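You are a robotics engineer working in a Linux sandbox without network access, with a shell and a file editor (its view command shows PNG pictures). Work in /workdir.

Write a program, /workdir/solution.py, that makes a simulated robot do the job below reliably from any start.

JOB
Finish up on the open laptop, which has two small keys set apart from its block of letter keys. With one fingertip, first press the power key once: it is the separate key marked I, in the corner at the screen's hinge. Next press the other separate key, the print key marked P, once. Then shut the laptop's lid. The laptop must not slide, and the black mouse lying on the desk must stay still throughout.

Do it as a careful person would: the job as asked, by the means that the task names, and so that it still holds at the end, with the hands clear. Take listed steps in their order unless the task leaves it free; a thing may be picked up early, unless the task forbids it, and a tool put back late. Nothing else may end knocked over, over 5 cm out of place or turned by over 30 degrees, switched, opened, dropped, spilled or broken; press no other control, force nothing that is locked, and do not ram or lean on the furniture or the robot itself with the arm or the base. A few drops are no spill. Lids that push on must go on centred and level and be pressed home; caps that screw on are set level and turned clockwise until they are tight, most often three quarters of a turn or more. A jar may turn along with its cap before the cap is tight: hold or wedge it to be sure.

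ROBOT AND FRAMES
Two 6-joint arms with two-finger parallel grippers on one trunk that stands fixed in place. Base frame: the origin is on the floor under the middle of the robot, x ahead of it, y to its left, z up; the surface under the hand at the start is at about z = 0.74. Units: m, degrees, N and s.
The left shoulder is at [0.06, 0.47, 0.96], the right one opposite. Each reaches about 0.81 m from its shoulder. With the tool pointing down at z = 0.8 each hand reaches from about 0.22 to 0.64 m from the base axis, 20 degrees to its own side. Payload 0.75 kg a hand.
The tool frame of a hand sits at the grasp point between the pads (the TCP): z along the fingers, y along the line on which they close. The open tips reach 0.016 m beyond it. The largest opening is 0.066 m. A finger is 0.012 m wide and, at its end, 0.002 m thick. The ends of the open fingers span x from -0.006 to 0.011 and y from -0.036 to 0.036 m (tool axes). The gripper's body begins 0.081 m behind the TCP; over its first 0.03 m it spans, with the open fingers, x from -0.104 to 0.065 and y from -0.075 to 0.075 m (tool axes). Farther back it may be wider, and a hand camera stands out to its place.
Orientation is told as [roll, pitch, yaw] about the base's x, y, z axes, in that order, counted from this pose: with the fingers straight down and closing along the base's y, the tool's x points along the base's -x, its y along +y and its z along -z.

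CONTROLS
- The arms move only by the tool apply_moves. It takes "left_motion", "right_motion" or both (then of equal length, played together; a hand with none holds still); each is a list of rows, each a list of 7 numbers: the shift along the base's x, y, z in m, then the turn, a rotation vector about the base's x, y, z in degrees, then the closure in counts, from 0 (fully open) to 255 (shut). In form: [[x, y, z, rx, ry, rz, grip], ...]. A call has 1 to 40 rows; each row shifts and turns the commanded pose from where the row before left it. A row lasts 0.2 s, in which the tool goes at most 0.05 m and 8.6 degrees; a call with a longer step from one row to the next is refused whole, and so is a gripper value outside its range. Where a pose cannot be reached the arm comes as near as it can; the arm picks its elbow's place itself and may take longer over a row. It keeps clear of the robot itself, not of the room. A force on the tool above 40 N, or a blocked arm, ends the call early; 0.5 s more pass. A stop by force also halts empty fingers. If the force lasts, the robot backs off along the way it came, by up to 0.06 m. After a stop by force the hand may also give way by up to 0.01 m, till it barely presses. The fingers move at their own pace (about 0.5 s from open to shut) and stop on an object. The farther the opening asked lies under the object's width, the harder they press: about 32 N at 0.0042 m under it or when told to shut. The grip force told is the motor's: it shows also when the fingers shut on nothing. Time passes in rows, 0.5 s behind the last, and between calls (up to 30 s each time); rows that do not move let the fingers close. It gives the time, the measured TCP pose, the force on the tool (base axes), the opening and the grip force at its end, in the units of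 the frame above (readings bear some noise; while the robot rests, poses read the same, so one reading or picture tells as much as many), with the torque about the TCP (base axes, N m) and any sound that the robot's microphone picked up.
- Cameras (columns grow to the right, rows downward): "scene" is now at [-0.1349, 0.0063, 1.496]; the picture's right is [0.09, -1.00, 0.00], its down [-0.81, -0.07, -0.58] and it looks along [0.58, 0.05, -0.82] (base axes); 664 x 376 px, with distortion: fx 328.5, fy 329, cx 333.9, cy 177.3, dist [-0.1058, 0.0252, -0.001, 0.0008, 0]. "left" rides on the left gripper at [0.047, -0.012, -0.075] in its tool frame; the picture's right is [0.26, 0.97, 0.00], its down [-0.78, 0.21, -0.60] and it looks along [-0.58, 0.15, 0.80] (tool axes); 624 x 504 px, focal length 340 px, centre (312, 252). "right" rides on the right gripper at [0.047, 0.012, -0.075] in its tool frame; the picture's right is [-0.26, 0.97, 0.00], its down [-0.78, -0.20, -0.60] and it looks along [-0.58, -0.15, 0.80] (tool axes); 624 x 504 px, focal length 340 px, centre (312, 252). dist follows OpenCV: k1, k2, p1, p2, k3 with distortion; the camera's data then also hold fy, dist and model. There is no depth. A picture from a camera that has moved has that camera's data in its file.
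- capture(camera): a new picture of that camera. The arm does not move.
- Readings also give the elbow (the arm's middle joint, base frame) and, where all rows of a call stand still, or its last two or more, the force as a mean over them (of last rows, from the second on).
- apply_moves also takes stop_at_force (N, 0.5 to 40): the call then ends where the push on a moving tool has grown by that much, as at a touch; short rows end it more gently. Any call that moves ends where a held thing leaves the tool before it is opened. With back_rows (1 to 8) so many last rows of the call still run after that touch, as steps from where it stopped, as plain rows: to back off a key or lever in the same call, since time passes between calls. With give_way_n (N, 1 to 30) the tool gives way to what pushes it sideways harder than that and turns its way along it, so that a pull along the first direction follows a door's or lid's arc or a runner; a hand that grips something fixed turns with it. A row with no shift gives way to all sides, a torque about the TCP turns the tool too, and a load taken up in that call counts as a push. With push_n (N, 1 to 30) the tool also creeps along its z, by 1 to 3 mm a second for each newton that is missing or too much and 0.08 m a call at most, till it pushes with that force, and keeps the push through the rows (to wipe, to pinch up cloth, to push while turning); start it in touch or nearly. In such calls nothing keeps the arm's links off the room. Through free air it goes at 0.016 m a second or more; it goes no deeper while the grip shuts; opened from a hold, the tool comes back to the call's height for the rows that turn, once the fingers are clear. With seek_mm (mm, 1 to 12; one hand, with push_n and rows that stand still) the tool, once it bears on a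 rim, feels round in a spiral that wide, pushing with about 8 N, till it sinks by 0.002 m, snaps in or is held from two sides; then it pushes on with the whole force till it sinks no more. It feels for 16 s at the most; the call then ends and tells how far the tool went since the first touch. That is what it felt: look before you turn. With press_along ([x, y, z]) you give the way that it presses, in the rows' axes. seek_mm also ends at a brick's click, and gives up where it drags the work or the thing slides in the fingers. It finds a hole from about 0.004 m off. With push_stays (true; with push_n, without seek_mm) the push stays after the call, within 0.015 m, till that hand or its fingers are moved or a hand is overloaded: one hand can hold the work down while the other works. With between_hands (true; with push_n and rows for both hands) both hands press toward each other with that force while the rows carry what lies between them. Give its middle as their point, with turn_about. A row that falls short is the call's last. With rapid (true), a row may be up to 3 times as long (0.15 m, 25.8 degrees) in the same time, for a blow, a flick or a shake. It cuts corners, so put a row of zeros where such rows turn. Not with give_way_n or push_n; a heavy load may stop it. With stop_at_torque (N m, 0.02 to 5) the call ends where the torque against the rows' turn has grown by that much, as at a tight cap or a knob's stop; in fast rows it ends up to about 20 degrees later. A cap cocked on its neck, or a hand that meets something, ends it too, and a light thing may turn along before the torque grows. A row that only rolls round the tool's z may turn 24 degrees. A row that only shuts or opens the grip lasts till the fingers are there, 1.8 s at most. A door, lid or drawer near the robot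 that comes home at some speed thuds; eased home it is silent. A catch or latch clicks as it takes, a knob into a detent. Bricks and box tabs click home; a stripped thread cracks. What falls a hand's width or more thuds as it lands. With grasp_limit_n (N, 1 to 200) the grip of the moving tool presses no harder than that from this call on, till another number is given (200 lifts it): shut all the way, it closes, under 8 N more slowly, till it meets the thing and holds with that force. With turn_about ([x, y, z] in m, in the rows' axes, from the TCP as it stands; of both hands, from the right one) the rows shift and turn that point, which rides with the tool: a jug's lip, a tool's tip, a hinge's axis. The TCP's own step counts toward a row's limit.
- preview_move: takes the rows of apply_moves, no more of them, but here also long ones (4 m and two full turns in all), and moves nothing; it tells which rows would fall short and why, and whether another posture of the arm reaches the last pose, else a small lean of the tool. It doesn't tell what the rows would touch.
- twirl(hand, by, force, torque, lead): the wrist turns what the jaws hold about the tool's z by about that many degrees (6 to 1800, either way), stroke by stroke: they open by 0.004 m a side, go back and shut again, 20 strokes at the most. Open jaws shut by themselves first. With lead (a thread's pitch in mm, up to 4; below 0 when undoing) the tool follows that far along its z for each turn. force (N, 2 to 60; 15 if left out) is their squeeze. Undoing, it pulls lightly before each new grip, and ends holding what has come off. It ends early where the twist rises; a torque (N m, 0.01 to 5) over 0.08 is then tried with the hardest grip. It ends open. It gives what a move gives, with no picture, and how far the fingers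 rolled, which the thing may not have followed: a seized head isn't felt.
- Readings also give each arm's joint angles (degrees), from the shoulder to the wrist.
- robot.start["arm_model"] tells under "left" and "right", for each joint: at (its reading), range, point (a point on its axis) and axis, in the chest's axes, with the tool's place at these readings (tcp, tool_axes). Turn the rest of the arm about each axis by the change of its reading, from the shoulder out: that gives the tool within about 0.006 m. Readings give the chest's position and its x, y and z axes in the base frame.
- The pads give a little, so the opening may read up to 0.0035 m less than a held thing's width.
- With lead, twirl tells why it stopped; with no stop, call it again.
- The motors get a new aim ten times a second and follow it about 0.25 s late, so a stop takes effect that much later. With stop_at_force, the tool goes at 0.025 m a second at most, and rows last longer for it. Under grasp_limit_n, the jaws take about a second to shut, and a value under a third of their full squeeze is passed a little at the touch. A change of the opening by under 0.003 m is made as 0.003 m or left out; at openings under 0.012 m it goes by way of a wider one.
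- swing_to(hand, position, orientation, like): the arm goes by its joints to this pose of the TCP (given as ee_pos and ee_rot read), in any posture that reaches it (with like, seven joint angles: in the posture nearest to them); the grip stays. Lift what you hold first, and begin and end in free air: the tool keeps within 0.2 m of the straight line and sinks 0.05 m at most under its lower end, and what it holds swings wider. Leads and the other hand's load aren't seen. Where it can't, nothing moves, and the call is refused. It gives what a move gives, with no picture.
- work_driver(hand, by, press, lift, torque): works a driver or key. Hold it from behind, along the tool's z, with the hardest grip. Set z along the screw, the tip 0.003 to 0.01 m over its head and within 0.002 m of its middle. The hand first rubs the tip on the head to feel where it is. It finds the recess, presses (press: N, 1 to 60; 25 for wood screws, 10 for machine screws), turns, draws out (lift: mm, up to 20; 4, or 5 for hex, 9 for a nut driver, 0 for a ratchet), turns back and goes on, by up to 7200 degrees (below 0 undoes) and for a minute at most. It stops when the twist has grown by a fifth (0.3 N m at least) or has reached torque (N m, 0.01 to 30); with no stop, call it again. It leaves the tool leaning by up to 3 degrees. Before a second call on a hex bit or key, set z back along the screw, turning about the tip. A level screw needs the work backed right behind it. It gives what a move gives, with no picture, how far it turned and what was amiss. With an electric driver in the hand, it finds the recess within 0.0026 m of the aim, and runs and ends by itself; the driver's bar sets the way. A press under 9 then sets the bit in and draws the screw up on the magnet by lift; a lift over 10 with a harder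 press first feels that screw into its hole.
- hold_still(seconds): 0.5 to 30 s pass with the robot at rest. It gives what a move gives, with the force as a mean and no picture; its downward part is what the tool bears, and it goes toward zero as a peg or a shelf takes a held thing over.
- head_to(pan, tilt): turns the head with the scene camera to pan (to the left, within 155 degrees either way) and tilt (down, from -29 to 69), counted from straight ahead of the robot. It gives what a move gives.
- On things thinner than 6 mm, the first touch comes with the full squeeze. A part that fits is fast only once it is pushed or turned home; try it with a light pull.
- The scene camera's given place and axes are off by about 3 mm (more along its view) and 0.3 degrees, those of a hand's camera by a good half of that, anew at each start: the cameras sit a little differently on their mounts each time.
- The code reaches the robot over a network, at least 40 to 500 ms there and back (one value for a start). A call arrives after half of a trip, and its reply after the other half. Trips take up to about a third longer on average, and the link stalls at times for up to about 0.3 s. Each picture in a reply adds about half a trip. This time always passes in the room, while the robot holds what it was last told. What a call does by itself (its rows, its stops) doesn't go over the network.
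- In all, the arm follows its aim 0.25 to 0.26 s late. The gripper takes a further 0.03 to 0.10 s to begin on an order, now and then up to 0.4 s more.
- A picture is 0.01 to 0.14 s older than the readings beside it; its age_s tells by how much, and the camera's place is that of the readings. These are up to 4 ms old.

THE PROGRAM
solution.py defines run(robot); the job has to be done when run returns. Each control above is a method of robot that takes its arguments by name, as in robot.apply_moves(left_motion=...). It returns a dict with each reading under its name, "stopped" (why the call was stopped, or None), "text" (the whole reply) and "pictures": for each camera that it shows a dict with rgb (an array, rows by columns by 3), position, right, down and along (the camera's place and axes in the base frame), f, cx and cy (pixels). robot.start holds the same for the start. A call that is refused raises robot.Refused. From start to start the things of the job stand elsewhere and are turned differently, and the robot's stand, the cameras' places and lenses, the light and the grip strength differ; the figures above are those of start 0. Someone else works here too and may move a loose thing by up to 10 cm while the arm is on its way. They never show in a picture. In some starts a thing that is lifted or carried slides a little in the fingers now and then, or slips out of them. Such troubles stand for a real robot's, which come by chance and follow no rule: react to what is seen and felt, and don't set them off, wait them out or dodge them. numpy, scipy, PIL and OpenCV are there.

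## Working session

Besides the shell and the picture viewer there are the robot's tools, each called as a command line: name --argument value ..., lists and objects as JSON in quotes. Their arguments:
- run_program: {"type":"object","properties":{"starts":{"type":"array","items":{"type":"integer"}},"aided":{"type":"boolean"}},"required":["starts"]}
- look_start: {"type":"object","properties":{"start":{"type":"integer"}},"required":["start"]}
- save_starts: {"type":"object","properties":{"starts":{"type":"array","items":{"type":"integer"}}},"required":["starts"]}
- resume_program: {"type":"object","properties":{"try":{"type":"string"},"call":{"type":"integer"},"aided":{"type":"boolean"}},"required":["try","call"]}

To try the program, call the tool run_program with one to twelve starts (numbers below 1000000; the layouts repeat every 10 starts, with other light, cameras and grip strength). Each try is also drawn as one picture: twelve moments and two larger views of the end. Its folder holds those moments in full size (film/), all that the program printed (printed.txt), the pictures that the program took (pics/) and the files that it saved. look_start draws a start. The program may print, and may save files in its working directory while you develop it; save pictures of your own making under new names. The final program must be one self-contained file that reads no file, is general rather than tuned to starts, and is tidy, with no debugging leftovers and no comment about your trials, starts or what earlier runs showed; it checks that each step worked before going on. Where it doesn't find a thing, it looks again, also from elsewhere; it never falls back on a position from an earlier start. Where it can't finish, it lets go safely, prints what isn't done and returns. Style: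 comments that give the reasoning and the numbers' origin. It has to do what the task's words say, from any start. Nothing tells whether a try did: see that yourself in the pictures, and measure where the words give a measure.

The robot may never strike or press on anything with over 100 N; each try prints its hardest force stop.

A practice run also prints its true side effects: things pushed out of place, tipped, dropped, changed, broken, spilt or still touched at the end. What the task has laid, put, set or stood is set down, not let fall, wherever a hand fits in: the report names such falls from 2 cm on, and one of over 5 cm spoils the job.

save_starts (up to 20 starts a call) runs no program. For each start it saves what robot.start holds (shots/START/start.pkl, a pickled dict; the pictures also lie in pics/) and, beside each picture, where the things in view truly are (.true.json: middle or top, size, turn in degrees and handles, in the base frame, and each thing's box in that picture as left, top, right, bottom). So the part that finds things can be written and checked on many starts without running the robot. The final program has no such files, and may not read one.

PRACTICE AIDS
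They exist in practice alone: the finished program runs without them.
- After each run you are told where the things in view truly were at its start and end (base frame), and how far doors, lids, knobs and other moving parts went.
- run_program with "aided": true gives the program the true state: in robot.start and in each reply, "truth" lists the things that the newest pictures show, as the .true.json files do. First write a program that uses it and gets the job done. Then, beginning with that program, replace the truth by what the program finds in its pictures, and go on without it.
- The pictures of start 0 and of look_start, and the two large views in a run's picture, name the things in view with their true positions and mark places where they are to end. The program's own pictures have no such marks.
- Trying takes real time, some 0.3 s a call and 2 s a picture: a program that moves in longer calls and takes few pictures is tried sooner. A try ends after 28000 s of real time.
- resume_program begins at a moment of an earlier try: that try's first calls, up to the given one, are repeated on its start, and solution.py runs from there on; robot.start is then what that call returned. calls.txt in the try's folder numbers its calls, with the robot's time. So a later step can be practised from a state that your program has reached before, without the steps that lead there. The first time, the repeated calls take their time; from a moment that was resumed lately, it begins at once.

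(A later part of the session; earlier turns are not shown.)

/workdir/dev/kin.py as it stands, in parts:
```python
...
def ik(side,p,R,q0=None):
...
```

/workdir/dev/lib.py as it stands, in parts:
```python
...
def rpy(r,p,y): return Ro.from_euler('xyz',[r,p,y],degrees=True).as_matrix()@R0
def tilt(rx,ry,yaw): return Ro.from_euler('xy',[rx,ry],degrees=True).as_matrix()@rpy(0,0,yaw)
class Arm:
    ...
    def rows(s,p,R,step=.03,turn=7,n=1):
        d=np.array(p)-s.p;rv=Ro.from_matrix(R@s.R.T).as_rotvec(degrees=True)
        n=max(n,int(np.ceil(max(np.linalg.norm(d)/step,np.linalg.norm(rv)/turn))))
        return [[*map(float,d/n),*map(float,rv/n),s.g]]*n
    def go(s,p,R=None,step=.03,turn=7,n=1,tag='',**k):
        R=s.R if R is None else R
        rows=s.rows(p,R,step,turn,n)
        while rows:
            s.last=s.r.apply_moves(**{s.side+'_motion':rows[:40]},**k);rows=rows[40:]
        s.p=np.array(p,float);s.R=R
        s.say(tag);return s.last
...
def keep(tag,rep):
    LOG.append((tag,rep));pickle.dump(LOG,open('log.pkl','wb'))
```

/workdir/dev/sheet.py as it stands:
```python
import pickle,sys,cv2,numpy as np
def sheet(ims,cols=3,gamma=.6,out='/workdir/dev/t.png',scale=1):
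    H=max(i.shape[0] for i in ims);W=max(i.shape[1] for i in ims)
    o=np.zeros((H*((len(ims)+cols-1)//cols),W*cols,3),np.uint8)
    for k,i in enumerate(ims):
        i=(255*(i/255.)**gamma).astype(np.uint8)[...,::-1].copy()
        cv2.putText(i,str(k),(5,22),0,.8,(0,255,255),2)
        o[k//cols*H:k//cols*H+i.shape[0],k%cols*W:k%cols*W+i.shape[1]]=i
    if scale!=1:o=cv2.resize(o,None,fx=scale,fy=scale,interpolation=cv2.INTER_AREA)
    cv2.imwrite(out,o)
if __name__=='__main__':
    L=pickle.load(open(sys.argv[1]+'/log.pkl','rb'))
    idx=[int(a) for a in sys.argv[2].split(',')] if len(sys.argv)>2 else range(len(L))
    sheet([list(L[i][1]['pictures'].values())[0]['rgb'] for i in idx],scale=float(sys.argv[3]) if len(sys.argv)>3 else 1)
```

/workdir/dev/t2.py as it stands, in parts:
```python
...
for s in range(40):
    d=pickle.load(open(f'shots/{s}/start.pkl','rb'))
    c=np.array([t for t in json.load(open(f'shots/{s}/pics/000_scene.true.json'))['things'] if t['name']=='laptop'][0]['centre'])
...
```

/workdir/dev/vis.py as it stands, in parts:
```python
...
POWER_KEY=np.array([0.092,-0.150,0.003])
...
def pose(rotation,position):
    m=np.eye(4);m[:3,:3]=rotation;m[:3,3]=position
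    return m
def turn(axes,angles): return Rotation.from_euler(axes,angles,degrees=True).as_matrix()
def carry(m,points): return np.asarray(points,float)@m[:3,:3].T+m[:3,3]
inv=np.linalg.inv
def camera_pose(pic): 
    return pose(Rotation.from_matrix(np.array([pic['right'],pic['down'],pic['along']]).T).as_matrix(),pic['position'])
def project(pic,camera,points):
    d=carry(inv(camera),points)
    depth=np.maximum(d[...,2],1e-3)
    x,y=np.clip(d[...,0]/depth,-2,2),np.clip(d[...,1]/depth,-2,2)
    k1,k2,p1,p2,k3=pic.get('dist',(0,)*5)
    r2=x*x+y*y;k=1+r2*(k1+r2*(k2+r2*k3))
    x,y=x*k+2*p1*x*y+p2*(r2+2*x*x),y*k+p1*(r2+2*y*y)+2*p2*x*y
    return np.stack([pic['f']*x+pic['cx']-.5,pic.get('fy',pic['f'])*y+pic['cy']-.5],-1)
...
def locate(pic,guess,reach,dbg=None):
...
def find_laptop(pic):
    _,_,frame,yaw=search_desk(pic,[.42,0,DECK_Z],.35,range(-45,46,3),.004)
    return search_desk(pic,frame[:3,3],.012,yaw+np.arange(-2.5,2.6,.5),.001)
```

run_program --starts '[0,4,8]' --aided true

```text
start 0: the program ran to its end; ended at 69 s after 72 calls; force stops 0; side effects: none; picture: runs/006_start0/film.png
truly, at the start (base frame, m): laptop power key middle [0.472, -0.07, 0.759], slid to -0.0 (shut 0.0, open 0.003); laptop print key middle [0.41, -0.07, 0.759], slid to -0.0 (shut 0.0, open 0.003); laptop lid middle [0.524, 0.08, 0.88], turned to 100.2 degrees (shut 0.0, open 105.0); mouse middle [0.397, -0.207, 0.76], turned 130.0 degrees; laptop middle [0.38, 0.08, 0.751], turned -90.0 degrees; desk mat middle [0.38, 0.0, 0.741], turned -90.0 degrees; laptop cord middle [0.513, 0.225, 0.745]
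truly, at the end (base frame, m): laptop power key middle [0.472, -0.071, 0.759], slid to -0.0 (shut 0.0, open 0.003); laptop print key middle [0.41, -0.071, 0.759], slid to -0.0 (shut 0.0, open 0.003); laptop lid middle [0.531, 0.079, 0.878], turned to 103.7 degrees (shut 0.0, open 105.0); mouse middle [0.39, -0.211, 0.76], turned 128.0 degrees; desk mat middle [0.38, -0.001, 0.741], turned -90.0 degrees; laptop middle [0.38, 0.079, 0.751], turned -90.0 degrees; laptop cord middle [0.513, 0.225, 0.745]; brush water cup middle [0.515, -0.365, 0.781], turned 0.0 degrees; card reader middle [0.72, -0.236, 0.767], turned -90.0 degrees; card reader cord middle [0.78, -0.336, 0.786]
truly, parts that move: laptop power key slides from 0 (shut) to 3 (open) mm: -0 at the start, -0 to -0 on the way, -0 at the end; laptop print key slides from 0 (shut) to 3 (open) mm: -0 at the start, -0 to -0 on the way, -0 at the end; laptop lid turns from 0 (shut) to 105 (open) degrees: 100.2 at the start, 100.2 to 103.7 on the way, 103.7 at the end
   look 34 tip [  20.4 -136.1  157. ] [  20.4 -136.1  157. ]
   look 21 tip [  69.9 -144.4   85.4] [  69.9 -144.4   85.4]
   look 7 tip [  94.7 -147.8   16.6] [  93.8 -148.5   16.1]
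2 1 0.005 0.1 ['heard: click, click'] None lid 100.5 lap [0.38, 0.08, 0.751] scr 9 [  86. -159.   71.]
   look 7 tip [  92.6 -151.    11.9] [  93.4 -151.6   12.7]
2 1 0.008 0.1 ['heard: click'] None lid 100.5 lap [0.38, 0.08, 0.751] scr 199 [  88. -157.   66.]
   look 6 tip [  92.8 -150.6   13. ] [  93.2 -151.2   13.3]
1 1 0.005 0.1 ['heard: click, click'] None lid 100.8 lap [0.38, 0.08, 0.751] scr 10 [  93. -150.   66.]
   look 7 tip [  92.6 -150.4   13.5] [  93.6 -149.9   13.7]
2 0 0.008 0.1 ['heard: click, click, click'] None lid 101.4 lap [0.38, 0.08, 0.751] scr 13 [  90. -154.   64.]
   look 8 tip [  92.8 -148.9   13.9] [  93.6 -149.1   15.3]
3 1 0.005 0.06 ['heard: click, click'] None lid 103.1 lap [0.38, 0.079, 0.751] scr 217 [  86. -157.   22.]
   look 7 tip [  90.9 -148.9   13.3] [  91.5 -149.1   14. ]
2 2 0.003 0.14 ['heard: click, click'] None lid 103.7 lap [0.38, 0.079, 0.751] scr 171 [  91. -151.  110.]
['stopped', 'text', 'time', 'chest position', 'chest axes', 'head pan, tilt', 'truth', 'pictures']

start 4: the program ran to its end; ended at 61 s after 72 calls; force stops 0; side effects: none; picture: runs/006_start4/film.png
truly, at the start (base frame, m): laptop power key middle [0.522, -0.07, 0.759], slid to -0.0 (shut 0.0, open 0.003); laptop print key middle [0.46, -0.07, 0.759], slid to -0.0 (shut 0.0, open 0.003); laptop lid middle [0.574, 0.08, 0.88], turned to 100.2 degrees (shut 0.0, open 105.0); mouse middle [0.501, -0.194, 0.76], turned 63.0 degrees; laptop middle [0.43, 0.08, 0.751], turned -90.0 degrees; desk mat middle [0.43, 0.0, 0.741], turned -90.0 degrees
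truly, at the end (base frame, m): laptop power key middle [0.523, -0.07, 0.759], slid to -0.0 (shut 0.0, open 0.003); laptop print key middle [0.461, -0.07, 0.759], slid to -0.0 (shut 0.0, open 0.003); laptop lid middle [0.58, 0.08, 0.879], turned to 103.0 degrees (shut 0.0, open 105.0); mouse middle [0.501, -0.195, 0.76], turned 63.0 degrees; desk mat middle [0.43, -0.001, 0.741], turned -90.0 degrees; laptop middle [0.43, 0.079, 0.751], turned -90.0 degrees; laptop cord middle [0.563, 0.225, 0.745]; brush water cup middle [0.565, -0.365, 0.781], turned 0.0 degrees; card reader middle [0.77, -0.236, 0.767], turned -90.0 degrees; card reader cord middle [0.83, -0.336, 0.786]
truly, parts that move: laptop power key slides from 0 (shut) to 3 (open) mm: -0 at the start, -0 to -0 on the way, -0 at the end; laptop print key slides from 0 (shut) to 3 (open) mm: -0 at the start, -0 to -0 on the way, -0 at the end; laptop lid turns from 0 (shut) to 105 (open) degrees: 100.2 at the start, 100.2 to 103 on the way, 103 at the end
   look 36 tip [  30.4 -149.7  157.3] [  30.4 -149.7  157.3]
   look 23 tip [  70.9 -150.4   84.7] [  70.9 -150.4   84.7]
   look 7 tip [  92.9 -146.7   17.1] [  95.1 -147.7   18. ]
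2 1 0.005 0.1 ['heard: click, click'] None lid 100.6 lap [0.43, 0.08, 0.751] scr 201 [  94. -153.   58.]
   look 9 tip [  88.2 -147.1   11.8] [  92.9 -148.7   11.4]
2 1 0.008 0.1 ['heard: click, click'] None lid 101.1 lap [0.43, 0.08, 0.751] scr 12 [  90. -155.   56.]
   look 6 tip [  89.2 -147.7   13.3] [  94.1 -149.5   13.2]
1 1 0.005 0.1 ['heard: click, click'] None lid 101.4 lap [0.43, 0.08, 0.751] scr 208 [  90. -157.   56.]
   look 9 tip [  87.7 -149.3   13.5] [  92.1 -151.5   13.5]
2 0 0.008 0.1 ['heard: click, click'] None lid 101.8 lap [0.43, 0.08, 0.751] scr 14 [  93. -158.   54.]
   look 6 tip [  89.5 -148.7   11.9] [  94.5 -150.8   12.5]
3 1 0.005 0.06 ['heard: click, click'] None lid 102.6 lap [0.43, 0.08, 0.751] scr 15 [  85. -157.   19.]
   look 8 tip [  87.8 -148.2   13.1] [  91.1 -150.1   13.2]
2 2 0.003 0.14 ['heard: click'] None lid 103.0 lap [0.43, 0.079, 0.751] scr 203 [  86. -157.  104.]
['stopped', 'text', 'time', 'chest position', 'chest axes', 'head pan, tilt', 'truth', 'pictures']

start 8: the program ran to its end; ended at 60 s after 72 calls; force stops 0; side effects: none; picture: runs/006_start8/film.png
truly, at the start (base frame, m): laptop power key middle [0.472, -0.02, 0.759], slid to -0.0 (shut 0.0, open 0.003); laptop print key middle [0.41, -0.02, 0.759], slid to -0.0 (shut 0.0, open 0.003); laptop lid middle [0.524, 0.13, 0.88], turned to 100.2 degrees (shut 0.0, open 105.0); mouse middle [0.335, -0.16, 0.76], turned -152.0 degrees; desk mat middle [0.38, 0.05, 0.741], turned -90.0 degrees; laptop middle [0.38, 0.13, 0.751], turned -90.0 degrees
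truly, at the end (base frame, m): laptop power key middle [0.473, -0.02, 0.759], slid to -0.0 (shut 0.0, open 0.003); laptop print key middle [0.411, -0.02, 0.759], slid to -0.0 (shut 0.0, open 0.003); laptop lid middle [0.533, 0.13, 0.878], turned to 104.8 degrees (shut 0.0, open 105.0); mouse middle [0.335, -0.161, 0.76], turned -155.0 degrees; desk mat middle [0.38, 0.049, 0.741], turned -90.0 degrees; laptop middle [0.38, 0.13, 0.751], turned -90.0 degrees; laptop cord middle [0.513, 0.275, 0.745]; brush water cup middle [0.515, -0.315, 0.781], turned 0.0 degrees; card reader middle [0.72, -0.186, 0.767], turned -90.0 degrees; card reader cord middle [0.78, -0.286, 0.786]
truly, parts that move: laptop power key slides from 0 (shut) to 3 (open) mm: -0 at the start, -0 to -0 on the way, -0 at the end; laptop print key slides from 0 (shut) to 3 (open) mm: -0 at the start, -0 to -0 on the way, -0 at the end; laptop lid turns from 0 (shut) to 105 (open) degrees: 100.2 at the start, 100.2 to 104.8 on the way, 104.8 at the end
   look 35 tip [  33.6 -134.3  162.5] [  33.6 -134.3  162.5]
   look 26 tip [  71.1 -143.7   88.5] [  71.1 -143.7   88.5]
   look 6 tip [  92.9 -151.2   12.8] [  90.2 -150.5   11.8]
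2 1 0.005 0.1 ['heard: click'] None lid 100.6 lap [0.38, 0.13, 0.751] scr 184 [  91. -150.   69.]
   look 5 tip [  93.8 -151.6   13.1] [  91.5 -150.2   12.3]
2 1 0.008 0.1 ['heard: click, click'] None lid 101.7 lap [0.38, 0.13, 0.751] scr 13 [  88. -157.   58.]
   look 4 tip [  94.6 -152.7   12.6] [  92.3 -153.1   12.3]
1 1 0.005 0.1 ['heard: click, click'] None lid 102.7 lap [0.38, 0.13, 0.751] scr 202 [  85. -154.   65.]
   look 6 tip [  94.7 -152.6   11.8] [  92.2 -151.5   10.8]
2 0 0.008 0.1 ['heard: click, click'] None lid 102.7 lap [0.38, 0.13, 0.751] scr 187 [  87. -153.   59.]
   look 6 tip [  94.  -150.9   11.8] [  91.7 -148.8   11.5]
3 1 0.005 0.06 ['heard: click, click'] None lid 103.8 lap [0.38, 0.13, 0.751] scr 220 [  87. -157.   26.]
   look None tip [  93.3 -152.9   10.6] None
2 2 0.003 0.14 ['heard: click, click'] None lid 104.8 lap [0.38, 0.13, 0.751] scr 186 [  91. -150.  115.]
['stopped', 'text', 'time', 'chest position', 'chest axes', 'head pan, tilt', 'truth', 'pictures']
```

```bash
cd /workdir; cat > dev/exp6.py <<'E'
TIP=np.array([0,.034,.016])
def run(robot):
    R=Arm(robot,'right');L=Arm(robot,'left');R.say=L.say=lambda *a:None
    lap=find_laptop(robot.start['pictures']['scene'])[2]
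    L.go([.22,.32,1.12])
    Rp=tilt(12,-22,180)
    def cap(tag):
        r=robot.capture(camera='right');r['reading']={k:v for k,v in R.last.items() if k not in('pictures','truth')};keep(tag,r);return r
    cap('turn')
    for a in (45,90,135):
        R.go([.28,-.2,1.08],rpy(0,0,a));cap('turn')
    st={'fix':np.eye(4)}
    def look(reach,say=True):
        r=cap('look');pic=r['pictures']['right'];read=camera_pose(pic)
        tool=pose(R.pose()[1],R.pose()[0]);mount=inv(tool)@read
        g=st['fix']@inv(lap)@read
        b=locate(pic,g,reach)
        if b is not None and reach>.01: b=locate(pic,b[1],.008)
        if b is not None and len(b[2])>=12:
            st['fix']=b[1]@inv(inv(lap)@read)
        g=st['fix']@inv(lap)@read
        tip=carry(g@inv(mount),TIP)
        T={t['name']:t for t in r['truth']}
        st['info']=f"key {T.get('laptop power key',{}).get('now')} lid {T.get('laptop lid',{}).get('now')} scr {pic['rgb'][5:25,5:60].mean():.0f} tip {(tip*1e3).round(1)} Fz {R.last['right_wrist_force'][2]} clicks {R.last['text'].count('click')}"
        return tip
    def swing(dz,n,hold=0):
        m=robot.start['arm_model']['right'];q=R.last['right_joint angles']
        ax=turn('z',q[0]-m['at'][0])@m['axis'][1];c=np.array(m['point'][1])+[0,0,.96]
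        ang=dz/np.cross(ax,R.p-c)[2];rows=[]
        for i in range(n):
            r=Rotation.from_rotvec(ax*ang/n).as_matrix();p=c+r@(R.p-c)
            rows.append([*map(float,p-R.p),*map(float,np.degrees(ax*ang/n)),0]);R.p=p;R.R=r@R.R
        R.last=robot.apply_moves(right_motion=rows+[[0]*7]*hold)
    R.go(carry(lap,POWER_KEY+[-.06,.02,.16])-Rp@TIP,Rp);tip=look(.06)
    key=POWER_KEY
    R.go(R.p+key+[-.02,0,.08]-tip,step=.015);tip=look(.01)
    for n,over,m in((8,.004,10),(8,.004,2),(4,.004,4),(4,.006,1),(16,.004,25),(2,.004,4)):
        for off in ([0,0,.04],[0.002,0.002,.02],[0.002,0.002,.010]):
            R.go(R.p+key+off-tip,Rp,step=.015);tip=look(.01)
        print(n,over,m,(tip*1e3).round(1))
        swing(-tip[2]-over,n);tip=look(.01);print('   down',st['info'])
        swing(.045,m);tip=look(.01);print('   up  ',st['info'])
        R.go(R.p+key+[-.005,0,.09]-tip,Rp,step=.03);tip=look(.01)
        R.go(R.p+key+[-.005,0,.06]-tip,Rp,step=.03);tip=look(.01)
E
cat dev/lib.py dev/vis.py dev/exp6.py > solution.py
```

```text
(no output)
```

run_program --starts '[1,2]' --aided true

```text
start 1: the program ran to its end; ended at 88 s after 96 calls; force stops 0; side effects: none; picture: runs/007_start1/film.png
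truly, at the start (base frame, m): laptop power key middle [0.472, -0.07, 0.759], slid to -0.0 (shut 0.0, open 0.003); laptop print key middle [0.41, -0.07, 0.759], slid to -0.0 (shut 0.0, open 0.003); laptop lid middle [0.524, 0.08, 0.88], turned to 100.2 degrees (shut 0.0, open 105.0); mouse middle [0.467, -0.17, 0.76], turned 19.0 degrees; desk mat middle [0.38, 0.0, 0.741], turned -90.0 degrees; laptop middle [0.38, 0.08, 0.751], turned -90.0 degrees
truly, at the end (base frame, m): laptop power key middle [0.472, -0.07, 0.759], slid to -0.0 (shut 0.0, open 0.003); laptop print key middle [0.41, -0.07, 0.759], slid to -0.0 (shut 0.0, open 0.003); laptop lid middle [0.524, 0.08, 0.88], turned to 100.6 degrees (shut 0.0, open 105.0); mouse middle [0.467, -0.171, 0.76], turned 19.0 degrees; desk mat middle [0.38, 0.0, 0.741], turned -90.0 degrees; laptop middle [0.38, 0.08, 0.751], turned -90.0 degrees; laptop cord middle [0.513, 0.225, 0.745]; brush water cup middle [0.515, -0.365, 0.781], turned 0.0 degrees; card reader middle [0.72, -0.236, 0.767], turned -90.0 degrees; card reader cord middle [0.78, -0.336, 0.786]
truly, parts that move: laptop power key slides from 0 (shut) to 3 (open) mm: -0 at the start, -0 to 0.4 on the way, -0 at the end; laptop print key slides from 0 (shut) to 3 (open) mm: -0 at the start, -0 to -0 on the way, -0 at the end; laptop lid turns from 0 (shut) to 105 (open) degrees: 100.2 at the start, 100.2 to 100.6 on the way, 100.6 at the end
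8 0.004 10 [  95.6 -147.6   15. ]
   down key -0.0 lid 100.2 scr 17 tip [  92.9 -150.    -2.8] Fz 5.4 clicks 0
   up   key -0.0 lid 100.2 scr 16 tip [  95.7 -146.2   12.5] Fz -8.1 clicks 0
8 0.004 2 [  93.8 -149.3   13. ]
   down key -0.0 lid 100.2 scr 16 tip [  91.2 -154.3   -3. ] Fz 4.7 clicks 0
   up   key -0.0 lid 100.3 scr 16 tip [  95.5 -150.    14.5] Fz -5.9 clicks 0
4 0.004 4 [  93.9 -149.7   12.4]
   down key -0.0 lid 100.3 scr 17 tip [  90.9 -153.    -3.4] Fz 4.5 clicks 0
   up   key -0.0 lid 100.3 scr 17 tip [  94.1 -150.1   12.9] Fz -7.5 clicks 0
4 0.006 1 [  92.2 -150.2    9.1]
   down key 0.0002 lid 100.5 scr 16 tip [  90.5 -152.7   -3.2] Fz 4.4 clicks 0
   up   key -0.0 lid 100.5 scr 16 tip [  94.4 -148.8   13.8] Fz -7.2 clicks 0
16 0.004 25 [  94.9 -148.9   11.5]
   down key 0.0004 lid 100.6 scr 14 tip [  90.5 -154.1   -3.3] Fz 4.6 clicks 0
   up   key -0.0 lid 100.6 scr 18 tip [  94.8 -148.8   14.7] Fz -5.9 clicks 0
2 0.004 4 [  93.5 -149.6   12. ]
   down key -0.0 lid 100.6 scr 18 tip [  90.7 -152.4   -2.3] Fz 3.6 clicks 0
   up   key -0.0 lid 100.6 scr 18 tip [  95.  -147.9   15.8] Fz -5.9 clicks 0

start 2: the program ran to its end; ended at 102 s after 96 calls; force stops 0; side effects: none; picture: runs/007_start2/film.png
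truly, at the start (base frame, m): laptop power key middle [0.472, -0.12, 0.759], slid to -0.0 (shut 0.0, open 0.003); laptop print key middle [0.41, -0.12, 0.759], slid to -0.0 (shut 0.0, open 0.003); laptop lid middle [0.524, 0.03, 0.88], turned to 100.2 degrees (shut 0.0, open 105.0); mouse middle [0.464, -0.258, 0.76], turned -166.0 degrees; laptop middle [0.38, 0.03, 0.751], turned -90.0 degrees; desk mat middle [0.38, -0.05, 0.741], turned -90.0 degrees; laptop cord middle [0.513, 0.175, 0.745]
truly, at the end (base frame, m): laptop power key middle [0.472, -0.12, 0.759], slid to -0.0 (shut 0.0, open 0.003); laptop print key middle [0.41, -0.12, 0.759], slid to -0.0 (shut 0.0, open 0.003); laptop lid middle [0.526, 0.03, 0.88], turned to 101.3 degrees (shut 0.0, open 105.0); mouse middle [0.465, -0.258, 0.76], turned -166.0 degrees; desk mat middle [0.38, -0.05, 0.741], turned -90.0 degrees; laptop middle [0.38, 0.03, 0.751], turned -90.0 degrees; laptop cord middle [0.513, 0.175, 0.745]; brush water cup middle [0.515, -0.415, 0.781], turned 0.0 degrees; card reader middle [0.72, -0.286, 0.767], turned -90.0 degrees; newspaper middle [0.56, 0.47, 0.896], its own corners [[0.436, 0.662, 0.896], [0.429, 0.282, 0.896], [0.684, 0.278, 0.897], [0.691, 0.658, 0.897]], 100% lying open; card reader cord middle [0.78, -0.386, 0.786]; scanner lid middle [0.574, 0.474, 0.89], turned to -0.0 degrees (shut 0.0, open 70.0); printer output tray middle [0.42, 0.505, 0.761], slid to 0.075 (shut 0.0, open 0.085); sheet of paper middle [0.57, 0.505, 0.897], its own corners [[0.484, 0.665, 0.897], [0.448, 0.37, 0.897], [0.656, 0.345, 0.896], [0.692, 0.64, 0.896]], 100% lying open
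truly, parts that move: laptop power key slides from 0 (shut) to 3 (open) mm: -0 at the start, -0 to 3 on the way, -0 at the end; laptop print key slides from 0 (shut) to 3 (open) mm: -0 at the start, -0 to -0 on the way, -0 at the end; laptop lid turns from 0 (shut) to 105 (open) degrees: 100.2 at the start, 100.2 to 101.3 on the way, 101.3 at the end; scanner lid turns from 0 (shut) to 70 (open) degrees: -0 at the start, -0 to -0 on the way, -0 at the end; printer output tray slides from 0 (shut) to 85 (open) mm: 75 at the start, 75 to 75 on the way, 75 at the end
8 0.004 10 [  95.8 -145.7   15.4]
   down key 0.0007 lid 100.3 scr 25 tip [  92.5 -150.    -1.7] Fz 5.2 clicks 0
   up   key -0.0 lid 100.3 scr 24 tip [  97.7 -146.7   17.5] Fz -8.3 clicks 0
8 0.004 2 [  92.  -148.5   11.2]
   down key 0.0005 lid 100.4 scr 27 tip [  91.2 -151.7   -2. ] Fz 3.8 clicks 0
   up   key -0.0 lid 100.5 scr 25 tip [  96.6 -148.7   18.1] Fz -8.4 clicks 0
4 0.004 4 [  93.7 -149.    12.5]
   down key 0.0008 lid 100.7 scr 26 tip [  90.4 -152.1   -1.7] Fz 6.5 clicks 0
   up   key -0.0 lid 100.7 scr 22 tip [  94.6 -149.8   17.2] Fz -8.0 clicks 0
4 0.006 1 [  92.7 -148.8   13.5]
   down key 0.003 lid 100.9 scr 254 tip [  88.8 -152.    -3. ] Fz 7.8 clicks 1
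   up   key -0.0 lid 100.9 scr 204 tip [  93.4 -149.5   16.2] Fz -5.2 clicks 0
16 0.004 25 [  92.1 -149.    10.8]
   down key 0.0014 lid 101.1 scr 25 tip [  91.4 -152.    -2. ] Fz 6.0 clicks 0
   up   key -0.0 lid 101.1 scr 28 tip [  97.6 -148.2   17.6] Fz -6.5 clicks 0
2 0.004 4 [  93.3 -149.3   12.3]
   down key 0.0005 lid 101.3 scr 25 tip [  91.2 -150.6   -1.2] Fz 6.1 clicks 0
   up   key -0.0 lid 101.3 scr 28 tip [  96.3 -147.8   18.9] Fz -6.8 clicks 0
```

```bash
cd /workdir; python3 - <<'E'
import pickle
L=pickle.load(open('runs/007_start2/log.pkl','rb'))
for i,(t,r) in enumerate(L):
    if 'click' in r['text'] or 'click' in r['reading']['text']: print(i,repr(r['text'][-200:]),r['reading']['text'][-60:])
print(L[-1][1]['text'])
print([int(r['pictures']['right']['rgb'][5:25,5:60].mean()) for t,r in L[24:42]])
E
python3 - <<'E'
s=open('/workdir/dev/exp6.py').read()
i=s.index("    for n,over,m in")
s=s[:i]+'''    for off in ([0,0,.04],[0.002,0.002,.02],[0.002,0.002,.010]):
        R.go(R.p+key+off-tip,Rp,step=.015);tip=look(.01)
    swing(-tip[2]-.002,6)
    def sample(n):
        o=[]
        for i in range(n):
            c=robot.capture(camera='right');T={t['name']:t for t in c['truth']}
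            o.append(f"{T['laptop power key']['now']*1e3:.1f}{'*' if c['pictures']['right']['rgb'][5:25,5:60].mean()>100 else ''}{'c'*c['text'].count('click')}")
        return o,T
    for sgn in(-1,1):
        for k in range(30):
            swing(sgn*.001,1)
            o,T=sample(1)
            v=T['laptop power key']['now']
            if .0005<v<.0028: o+=sample(7)[0]
            print(sgn,k,'clicks',R.last['text'].count('click'),'Fz',R.last['right_wrist_force'][2],' '.join(o),T['laptop lid']['now'])
            if (sgn<0 and v>.0028) or (sgn>0 and v<.0002): break
        if sgn<0: swing(.01,2)
'''
open('/workdir/dev/exp7.py','w').write(s)
E
cat dev/lib.py dev/vis.py dev/exp7.py > solution.py
```

```text
30 'taken' -0.0001, 0.0, 1.0]]
head pan, tilt: [0.6, 47.3]
heard: click
taken
[22, 19, 25, 23, 27, 26, 254, 204, 242, 248, 254, 236, 164, 24, 27, 22, 32, 22]
```

run_program --starts '[2]' --aided true

```text
start 2: the program ran to its end; ended at 81 s after 129 calls; force stops 0; side effects: none; picture: runs/008_start2/film.png
truly, at the start (base frame, m): laptop power key middle [0.472, -0.12, 0.759], slid to -0.0 (shut 0.0, open 0.003); laptop print key middle [0.41, -0.12, 0.759], slid to -0.0 (shut 0.0, open 0.003); laptop lid middle [0.524, 0.03, 0.88], turned to 100.2 degrees (shut 0.0, open 105.0); mouse middle [0.464, -0.258, 0.76], turned -166.0 degrees; laptop middle [0.38, 0.03, 0.751], turned -90.0 degrees; desk mat middle [0.38, -0.05, 0.741], turned -90.0 degrees; laptop cord middle [0.513, 0.175, 0.745]
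truly, at the end (base frame, m): laptop power key middle [0.472, -0.12, 0.759], slid to 0.0001 (shut 0.0, open 0.003); laptop print key middle [0.41, -0.12, 0.759], slid to -0.0 (shut 0.0, open 0.003); laptop lid middle [0.525, 0.03, 0.88], turned to 100.7 degrees (shut 0.0, open 105.0); mouse middle [0.465, -0.258, 0.76], turned -166.0 degrees; desk mat middle [0.38, -0.05, 0.741], turned -90.0 degrees; laptop middle [0.38, 0.03, 0.751], turned -90.0 degrees; bank card middle [0.69, -0.17, 0.74], turned 8.0 degrees; laptop cord middle [0.513, 0.176, 0.745]; card reader middle [0.72, -0.286, 0.767], turned -90.0 degrees; brush water cup middle [0.515, -0.415, 0.781], turned 0.0 degrees; card reader cord middle [0.78, -0.386, 0.786]; newspaper middle [0.56, 0.47, 0.896], its own corners [[0.436, 0.662, 0.896], [0.429, 0.282, 0.896], [0.684, 0.278, 0.897], [0.691, 0.658, 0.897]], 100% lying open; scanner lid middle [0.574, 0.474, 0.89], turned to -0.0 degrees (shut 0.0, open 70.0); printer output tray middle [0.42, 0.505, 0.761], slid to 0.075 (shut 0.0, open 0.085); sheet of paper middle [0.57, 0.505, 0.897], its own corners [[0.484, 0.665, 0.897], [0.448, 0.37, 0.897], [0.656, 0.345, 0.896], [0.692, 0.64, 0.896]], 100% lying open
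truly, parts that move: laptop power key slides from 0 (shut) to 3 (open) mm: -0 at the start, -0 to 3 on the way, 0.1 at the end; laptop print key slides from 0 (shut) to 3 (open) mm: -0 at the start, -0 to -0 on the way, -0 at the end; laptop lid turns from 0 (shut) to 105 (open) degrees: 100.2 at the start, 100.2 to 100.7 on the way, 100.7 at the end; scanner lid turns from 0 (shut) to 70 (open) degrees: -0 at the start, -0 to -0 on the way, -0 at the end; printer output tray slides from 0 (shut) to 85 (open) mm: 75 at the start, 75 to 75 on the way, 75 at the end
-1 0 clicks 0 Fz 4.6 -0.0 100.2
-1 1 clicks 0 Fz 5.4 0.2 100.2
-1 2 clicks 0 Fz 6.0 0.9 0.9 1.0 1.1 1.2* 1.3* 1.4* 1.4* 100.3
-1 3 clicks 1 Fz 4.4 1.9* 1.9* 1.9* 2.0* 2.0* 2.0* 2.0* 2.1* 100.3
-1 4 clicks 0 Fz 4.5 2.2* 2.2* 2.2* 2.3* 2.3* 2.3* 2.4* 2.4* 100.3
-1 5 clicks 0 Fz 5.2 2.6* 2.6* 2.7* 2.7* 2.8* 2.8* 2.9* 2.9* 100.4
-1 6 clicks 0 Fz 4.9 3.0* 100.4
1 0 clicks 0 Fz -1.1 2.7* 2.7* 2.6* 2.6* 2.6* 2.5* 2.5* 2.5* 100.4
1 1 clicks 0 Fz -0.5 2.4* 2.3* 2.2* 2.2* 2.1* 2.1* 2.1* 2.0* 100.5
1 2 clicks 0 Fz -1.6 1.9* 1.9* 1.9* 1.9* 1.9* 1.8* 1.8* 1.8* 100.5
1 3 clicks 0 Fz -0.9 1.6* 1.5* 1.4* 1.3* 1.3* 1.2* 1.1* 1.1* 100.6
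1 4 clicks 0 Fz -0.3 1.1* 1.2* 1.2* 1.2* 1.2* 1.2* 1.2* 1.2* 100.6
1 5 clicks 0 Fz -2.0 1.1* 1.1* 1.0* 1.0* 0.9* 0.9* 0.8* 0.8* 100.6
1 6 clicks 0 Fz -3.3 0.7* 0.6* 0.6* 0.5* 0.5* 0.4* 0.4* 0.4* 100.7
1 7 clicks 0 Fz -1.2 0.2* 100.7
1 8 clicks 0 Fz -0.7 0.1* 100.7
```

```bash
cd /workdir; cat > dev/comp.py <<'E'
import pickle,glob,numpy as np,cv2
from sheet import sheet
ims=[]
for r in ('006_start0','006_start4','006_start8','007_start1','007_start2'):
    L=pickle.load(open(f'runs/{r}/log.pkl','rb'))
    g=[x[1]['pictures']['right']['rgb'] for x in L[:5]]
    m=np.max(g,0);ims.append(m)
    np.save(f'dev/comp_{r}.npy',m)
ims.append(g[1])
sheet(ims,gamma=.7,scale=.8)
E
python3 dev/comp.py
```

```text
(no output)
```

View /workdir/dev/t.png

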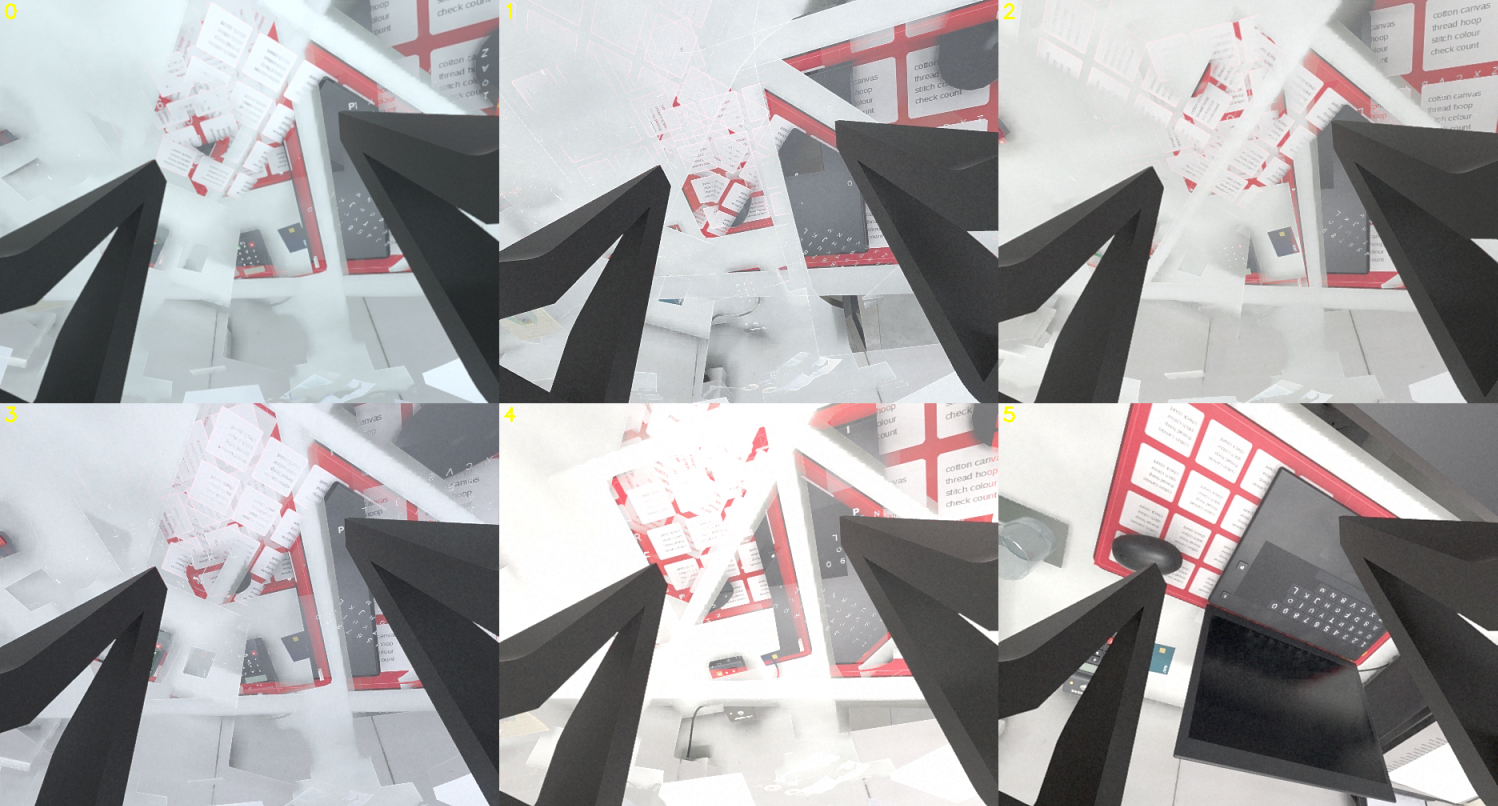

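```bash
cd /workdir; cat > dev/fing.py <<'E'
import pickle,glob,sys
from vis import *
from scipy import ndimage as ni
np.set_printoptions(precision=2,suppress=True,linewidth=170)
R0=np.diag([-1.,1,-1])
def tool(rep,side='right'): return pose(turn('xyz',rep[side+'_ee_rot'])@R0,rep[side+'_ee_pos'])
data=[]
for r in sorted(glob.glob('runs/*')):
    if not (r[5:8] in('006','007') or int(r[5:8])>=9): continue
    try: L=pickle.load(open(f'{r}/log.pkl','rb'))
    except Exception: continue
    pic=L[0][1]['pictures']['right']
    im=np.max([x[1]['pictures']['right']['rgb'].max(2) for x in L[:5]],0)
    data.append((r,pic,inv(tool(L[0][1]['reading']))@camera_pose(pic),im))
for s in range(40):
    d=pickle.load(open(f'shots/{s}/start.pkl','rb'));pic=d['pictures']['right']
    data.append((str(s),pic,inv(tool(d))@camera_pose(pic),pic['rgb'].max(2)))
M=np.array([d[2][:3,3] for d in data])*1e3;print(M.mean(0),M.std(0))
def tri(a,b):
    pic,m=data[0][1:3]
    f=lambda p:np.r_[project(pic,m,p*[1,-1,1])-a,project(pic,m,p)-b]
    s=least_squares(f,[0,.033,.016]);return s.x
V=np.array([tri((100,247),(560,143)),tri((193,200),(428,140)),tri((208,227),(425,172)),tri((186,330),(490,290))])
print(V*1e3)
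def segs(V):
    out=[]
    for sg in(-1,1):
        W=V*[1,sg,1]
        for i,(a,b,n) in enumerate(((0,.9,14),(.25,.8,8),(.1,1,14))):
            out.append((W[i],W[i+1],np.linspace(a,b,n),sg))
    return out
def edges(pic,m,im,V,w):
    g=cv2.GaussianBlur(im.astype(np.float32),(0,0),.8);res=[]
    for a,b,ts,sg in segs(V):
        pa,pb=project(pic,m,np.array([a,b]));t=(pb-pa)/np.linalg.norm(pb-pa);n=np.array([t[1],-t[0]])*-sg
        base=project(pic,m,a+ts[:,None]*(b-a));off=np.arange(-w,w+.01,.5)
        P=base[:,None]+off[:,None]*n
        pr=ni.map_coordinates(g,[P[...,1],P[...,0]],order=1)
        gr=pr[:,3:]-pr[:,:-3];k=gr.argmax(1)
        ok=gr.max(1)>8
        res.append((base+(off[k]+.75)[:,None]*n)[ok])
    return res
def miss(pic,m,V,E):
    o=[]
    for (a,b,ts,sg),e in zip(segs(V),E):
        pa,pb=project(pic,m,np.array([a,b]));t=(pb-pa)/np.linalg.norm(pb-pa)
        o.append((e-pa)@[t[1],-t[0]])
    return np.concatenate(o)
def sh(m,t): return pose(m[:3,:3],m[:3,3]+t)
T=np.zeros((len(data),3))
for w in(18,8,4,3):
    Es=[edges(p,sh(m,t),im,V,w) for (r,p,m,im),t in zip(data,T)]
    V0=V.copy()
    def f(x):
        V=x[:12].reshape(4,3);T=x[12:].reshape(-1,3)
        return np.concatenate([miss(p,sh(m,t),V,E) for (r,p,m,im),t,E in zip(data,T,Es)]+[T.ravel()/.002,T.mean(0)*3e4,(V-V0).ravel()/.002])
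    s=least_squares(f,np.r_[V.ravel(),T.ravel()],loss='cauchy' if w<10 else 'soft_l1',x_scale=.001,max_nfev=15)
    V=s.x[:12].reshape(4,3);T=s.x[12:].reshape(-1,3)
    print(w,np.median(abs(s.fun)))
print(V*1e3);print(T.std(0)*1e3)
for (r,p,m,im),t,E in list(zip(data,T,Es))[:len(data)-30]: print(r,t*1e3,m[:3,3]*1e3,[len(e) for e in E],np.median(abs(miss(p,sh(m,t),V,E))).round(2))
E
time python3 dev/fing.py
```

```text
[ 47.25  12.51 -75.73] [0.6  0.68 0.21]
[[  5.15  65.14   8.35]
 [  8.05  36.98  21.85]
 [ -0.18  34.73  18.17]
 [-17.69  40.92 -12.58]]
18 0.45225700807180713
8 0.2511115604880281
4 0.23740068022443794
3 0.24842914443793956
[[  9.51  56.06  -3.84]
 [  3.91  39.45  27.55]
 [ -6.46  38.3   25.09]
 [-19.73  42.03 -11.2 ]]
[1.77 1.39 2.87]
runs/006_start0 [-0.97  1.45 -4.23] [ 48.    12.74 -75.66] [14, 8, 14, 14, 8, 14] 0.37
runs/006_start4 [ 4.08  2.31 -7.22] [ 47.9   12.81 -75.49] [14, 8, 14, 14, 8, 14] 0.28
runs/006_start8 [ 3.3   3.55 -3.32] [ 46.88  13.21 -76.47] [14, 8, 14, 14, 8, 14] 0.23
runs/007_start1 [ 0.32  0.3  -0.  ] [ 47.13  12.91 -75.91] [14, 8, 14, 14, 8, 14] 0.24
runs/007_start2 [ 0.37  0.92 -4.04] [ 47.15  13.11 -75.27] [14, 8, 14, 14, 8, 14] 0.29
0 [-3.87 -1.9   4.01] [ 48.    12.74 -75.66] [14, 8, 14, 5, 0, 12] 0.11
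1 [-0.32 -0.64  1.93] [ 47.03  13.01 -75.41] [14, 8, 14, 10, 0, 0] 0.37
2 [-2.64 -2.64  3.53] [ 47.15  13.21 -75.47] [14, 8, 14, 2, 0, 12] 0.25
3 [ 0.28 -0.61  1.02] [ 46.63  12.91 -75.86] [14, 8, 14, 2, 0, 11] 0.17
4 [ 0.92 -0.97  0.5 ] [ 47.9   12.81 -75.69] [14, 8, 14, 5, 0, 11] 0.19
5 [-2.52 -1.11  0.33] [ 47.84  12.32 -75.7 ] [14, 8, 14, 3, 0, 12] 0.22
6 [-0.66  0.61 -0.02] [ 47.19  11.49 -75.98] [14, 8, 14, 5, 0, 10] 0.22
7 [-0.87 -0.45  1.61] [ 47.9   12.51 -75.89] [14, 8, 14, 3, 0, 4] 0.26
8 [ 0.56 -0.01  3.17] [ 46.77  13.42 -76.08] [14, 8, 14, 3, 0, 12] 0.22
9 [ 1.7  -0.07  0.45] [ 47.4   11.44 -75.46] [14, 8, 14, 6, 0, 12] 0.23
real	1m29.344s
user	1m33.939s
sys	0m0.192s
```

```bash
cd /workdir; cat > dev/k2.py <<'E'
from kin import *
np.set_printoptions(precision=0,suppress=True,linewidth=150)
def lean(az,a,yaw): 
    ax=np.array([np.sin(np.radians(az)),-np.cos(np.radians(az)),0])
    return Ro.from_rotvec(ax*np.radians(a)).as_matrix()@rpy(0,0,yaw)
for c in([.38,.08],[.43,.08],[.38,.03],[.38,.13],[.43,.03]):
  for off in(0,.06):
    o=[]
    for az,a in((-45,25),(-45,35),(-45,45),(-65,35),(-65,45)):
        R=lean(az,a,az);p=np.array([c[0]+.119+.085,c[1]+off,.764+.205])
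        q,e=ik('left',p-R@[0,0,.016],R,[45,30,0,50,0,60,0]);o.append((az,a,int(q[3]),int(e)))
    print(c,off,o)
E
cd dev; python3 k2.py; cd ..
cat > dev/exp9.py <<'E'
def lean(az,a,yaw): 
    ax=np.array([np.sin(np.radians(az)),-np.cos(np.radians(az)),0])
    return Ro.from_rotvec(ax*np.radians(a)).as_matrix()@rpy(0,0,yaw)
def run(robot):
    R=Arm(robot,'right');L=Arm(robot,'left');R.say=L.say=lambda *a:None
    T={t['name']:t for t in robot.start['truth']}
    h=np.array(T['laptop lid']['pivot'])
    R.go([.24,-.3,1.12])
    def at(th,r=.21): return h+[-r*np.cos(np.radians(th)),.05,r*np.sin(np.radians(th))]
    def go(p,Rr,**k):
        L.go(p-Rr@[0,0,.016],Rr,**k)
        c=robot.capture(camera='scene');T={t['name']:t for t in c['truth']};keep('s',c)
        pp,RR=L.pose();d=pp+RR@[0,0,.016]-h
        print('r %.0f th %.1f z %.0f'%(np.hypot(d[0],d[2])*1e3,np.degrees(np.arctan2(d[2],-d[0])),d[2]*1e3),'err',((pp-L.p)*1e3).round(),'lid',T['laptop lid']['now'],T['laptop']['centre'][:2],T['laptop']['yaw'],T['mouse']['centre'][:2],L.last['left_wrist_force'],L.last['text'].split('\n')[-1][:20].replace('head pan, tilt: [5.0',''),L.last['stopped'])
    L.g=255;Rr=lean(-50,40,-50)
    go(at(114)+[0,0,.12],Rr);keep('l',robot.capture(camera='left'))
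    go(at(114),Rr,step=.015);keep('l',robot.capture(camera='left'))
    for th in list(range(108,5,-8))+[8,5,3,1,-1]:
        go(at(th),lean(-50,15+25*min(1,max(th,0)/90),-50),step=.008)
    go(at(0)+[0,0,.12],lean(-50,15,-50))
    print(robot.preview_move(left_motion=[[.5,0,0,0,0,0,255]]))
    print(robot.preview_move(left_motion=[[.05,0,0,0,0,0,255]]))
E
cat dev/lib.py dev/vis.py dev/exp9.py > solution.py
```

```text
[0.38, 0.08] 0 [(-45, 25, 28, 0), (-45, 35, 54, 0), (-45, 45, 69, 0), (-65, 35, 46, 0), (-65, 45, 61, 0)]
[0.38, 0.08] 0.06 [(-45, 25, 51, 0), (-45, 35, 68, 0), (-45, 45, 80, 0), (-65, 35, 60, 0), (-65, 45, 71, 0)]
[0.43, 0.08] 0 [(-45, 25, 11, 23), (-45, 35, 23, 0), (-45, 45, 51, 0), (-65, 35, 11, 9), (-65, 45, 36, 0)]
[0.43, 0.08] 0.06 [(-45, 25, 11, 2), (-45, 35, 48, 0), (-45, 45, 64, 0), (-65, 35, 32, 0), (-65, 45, 52, 0)]
[0.38, 0.03] 0 [(-45, 25, 11, 15), (-45, 35, 36, 0), (-45, 45, 57, 0), (-65, 35, 20, 0), (-65, 45, 49, 0)]
[0.38, 0.03] 0.06 [(-45, 25, 34, 0), (-45, 35, 57, 0), (-45, 45, 71, 0), (-65, 35, 48, 0), (-65, 45, 63, 0)]
[0.38, 0.13] 0 [(-45, 25, 48, 0), (-45, 35, 66, 0), (-45, 45, 78, 0), (-65, 35, 58, 0), (-65, 45, 70, 0)]
[0.38, 0.13] 0.06 [(-45, 25, 62, 0), (-45, 35, 75, 0), (-45, 45, 86, 0), (-65, 35, 67, 0), (-65, 45, 77, 0)]
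[0.43, 0.03] 0 [(-45, 25, 11, 42), (-45, 35, 11, 16), (-45, 45, 33, 0), (-65, 35, 11, 27), (-65, 45, 11, 5)]
[0.43, 0.03] 0.06 [(-45, 25, 11, 19), (-45, 35, 30, 0), (-45, 45, 54, 0), (-65, 35, 11, 6), (-65, 45, 40, 0)]
```

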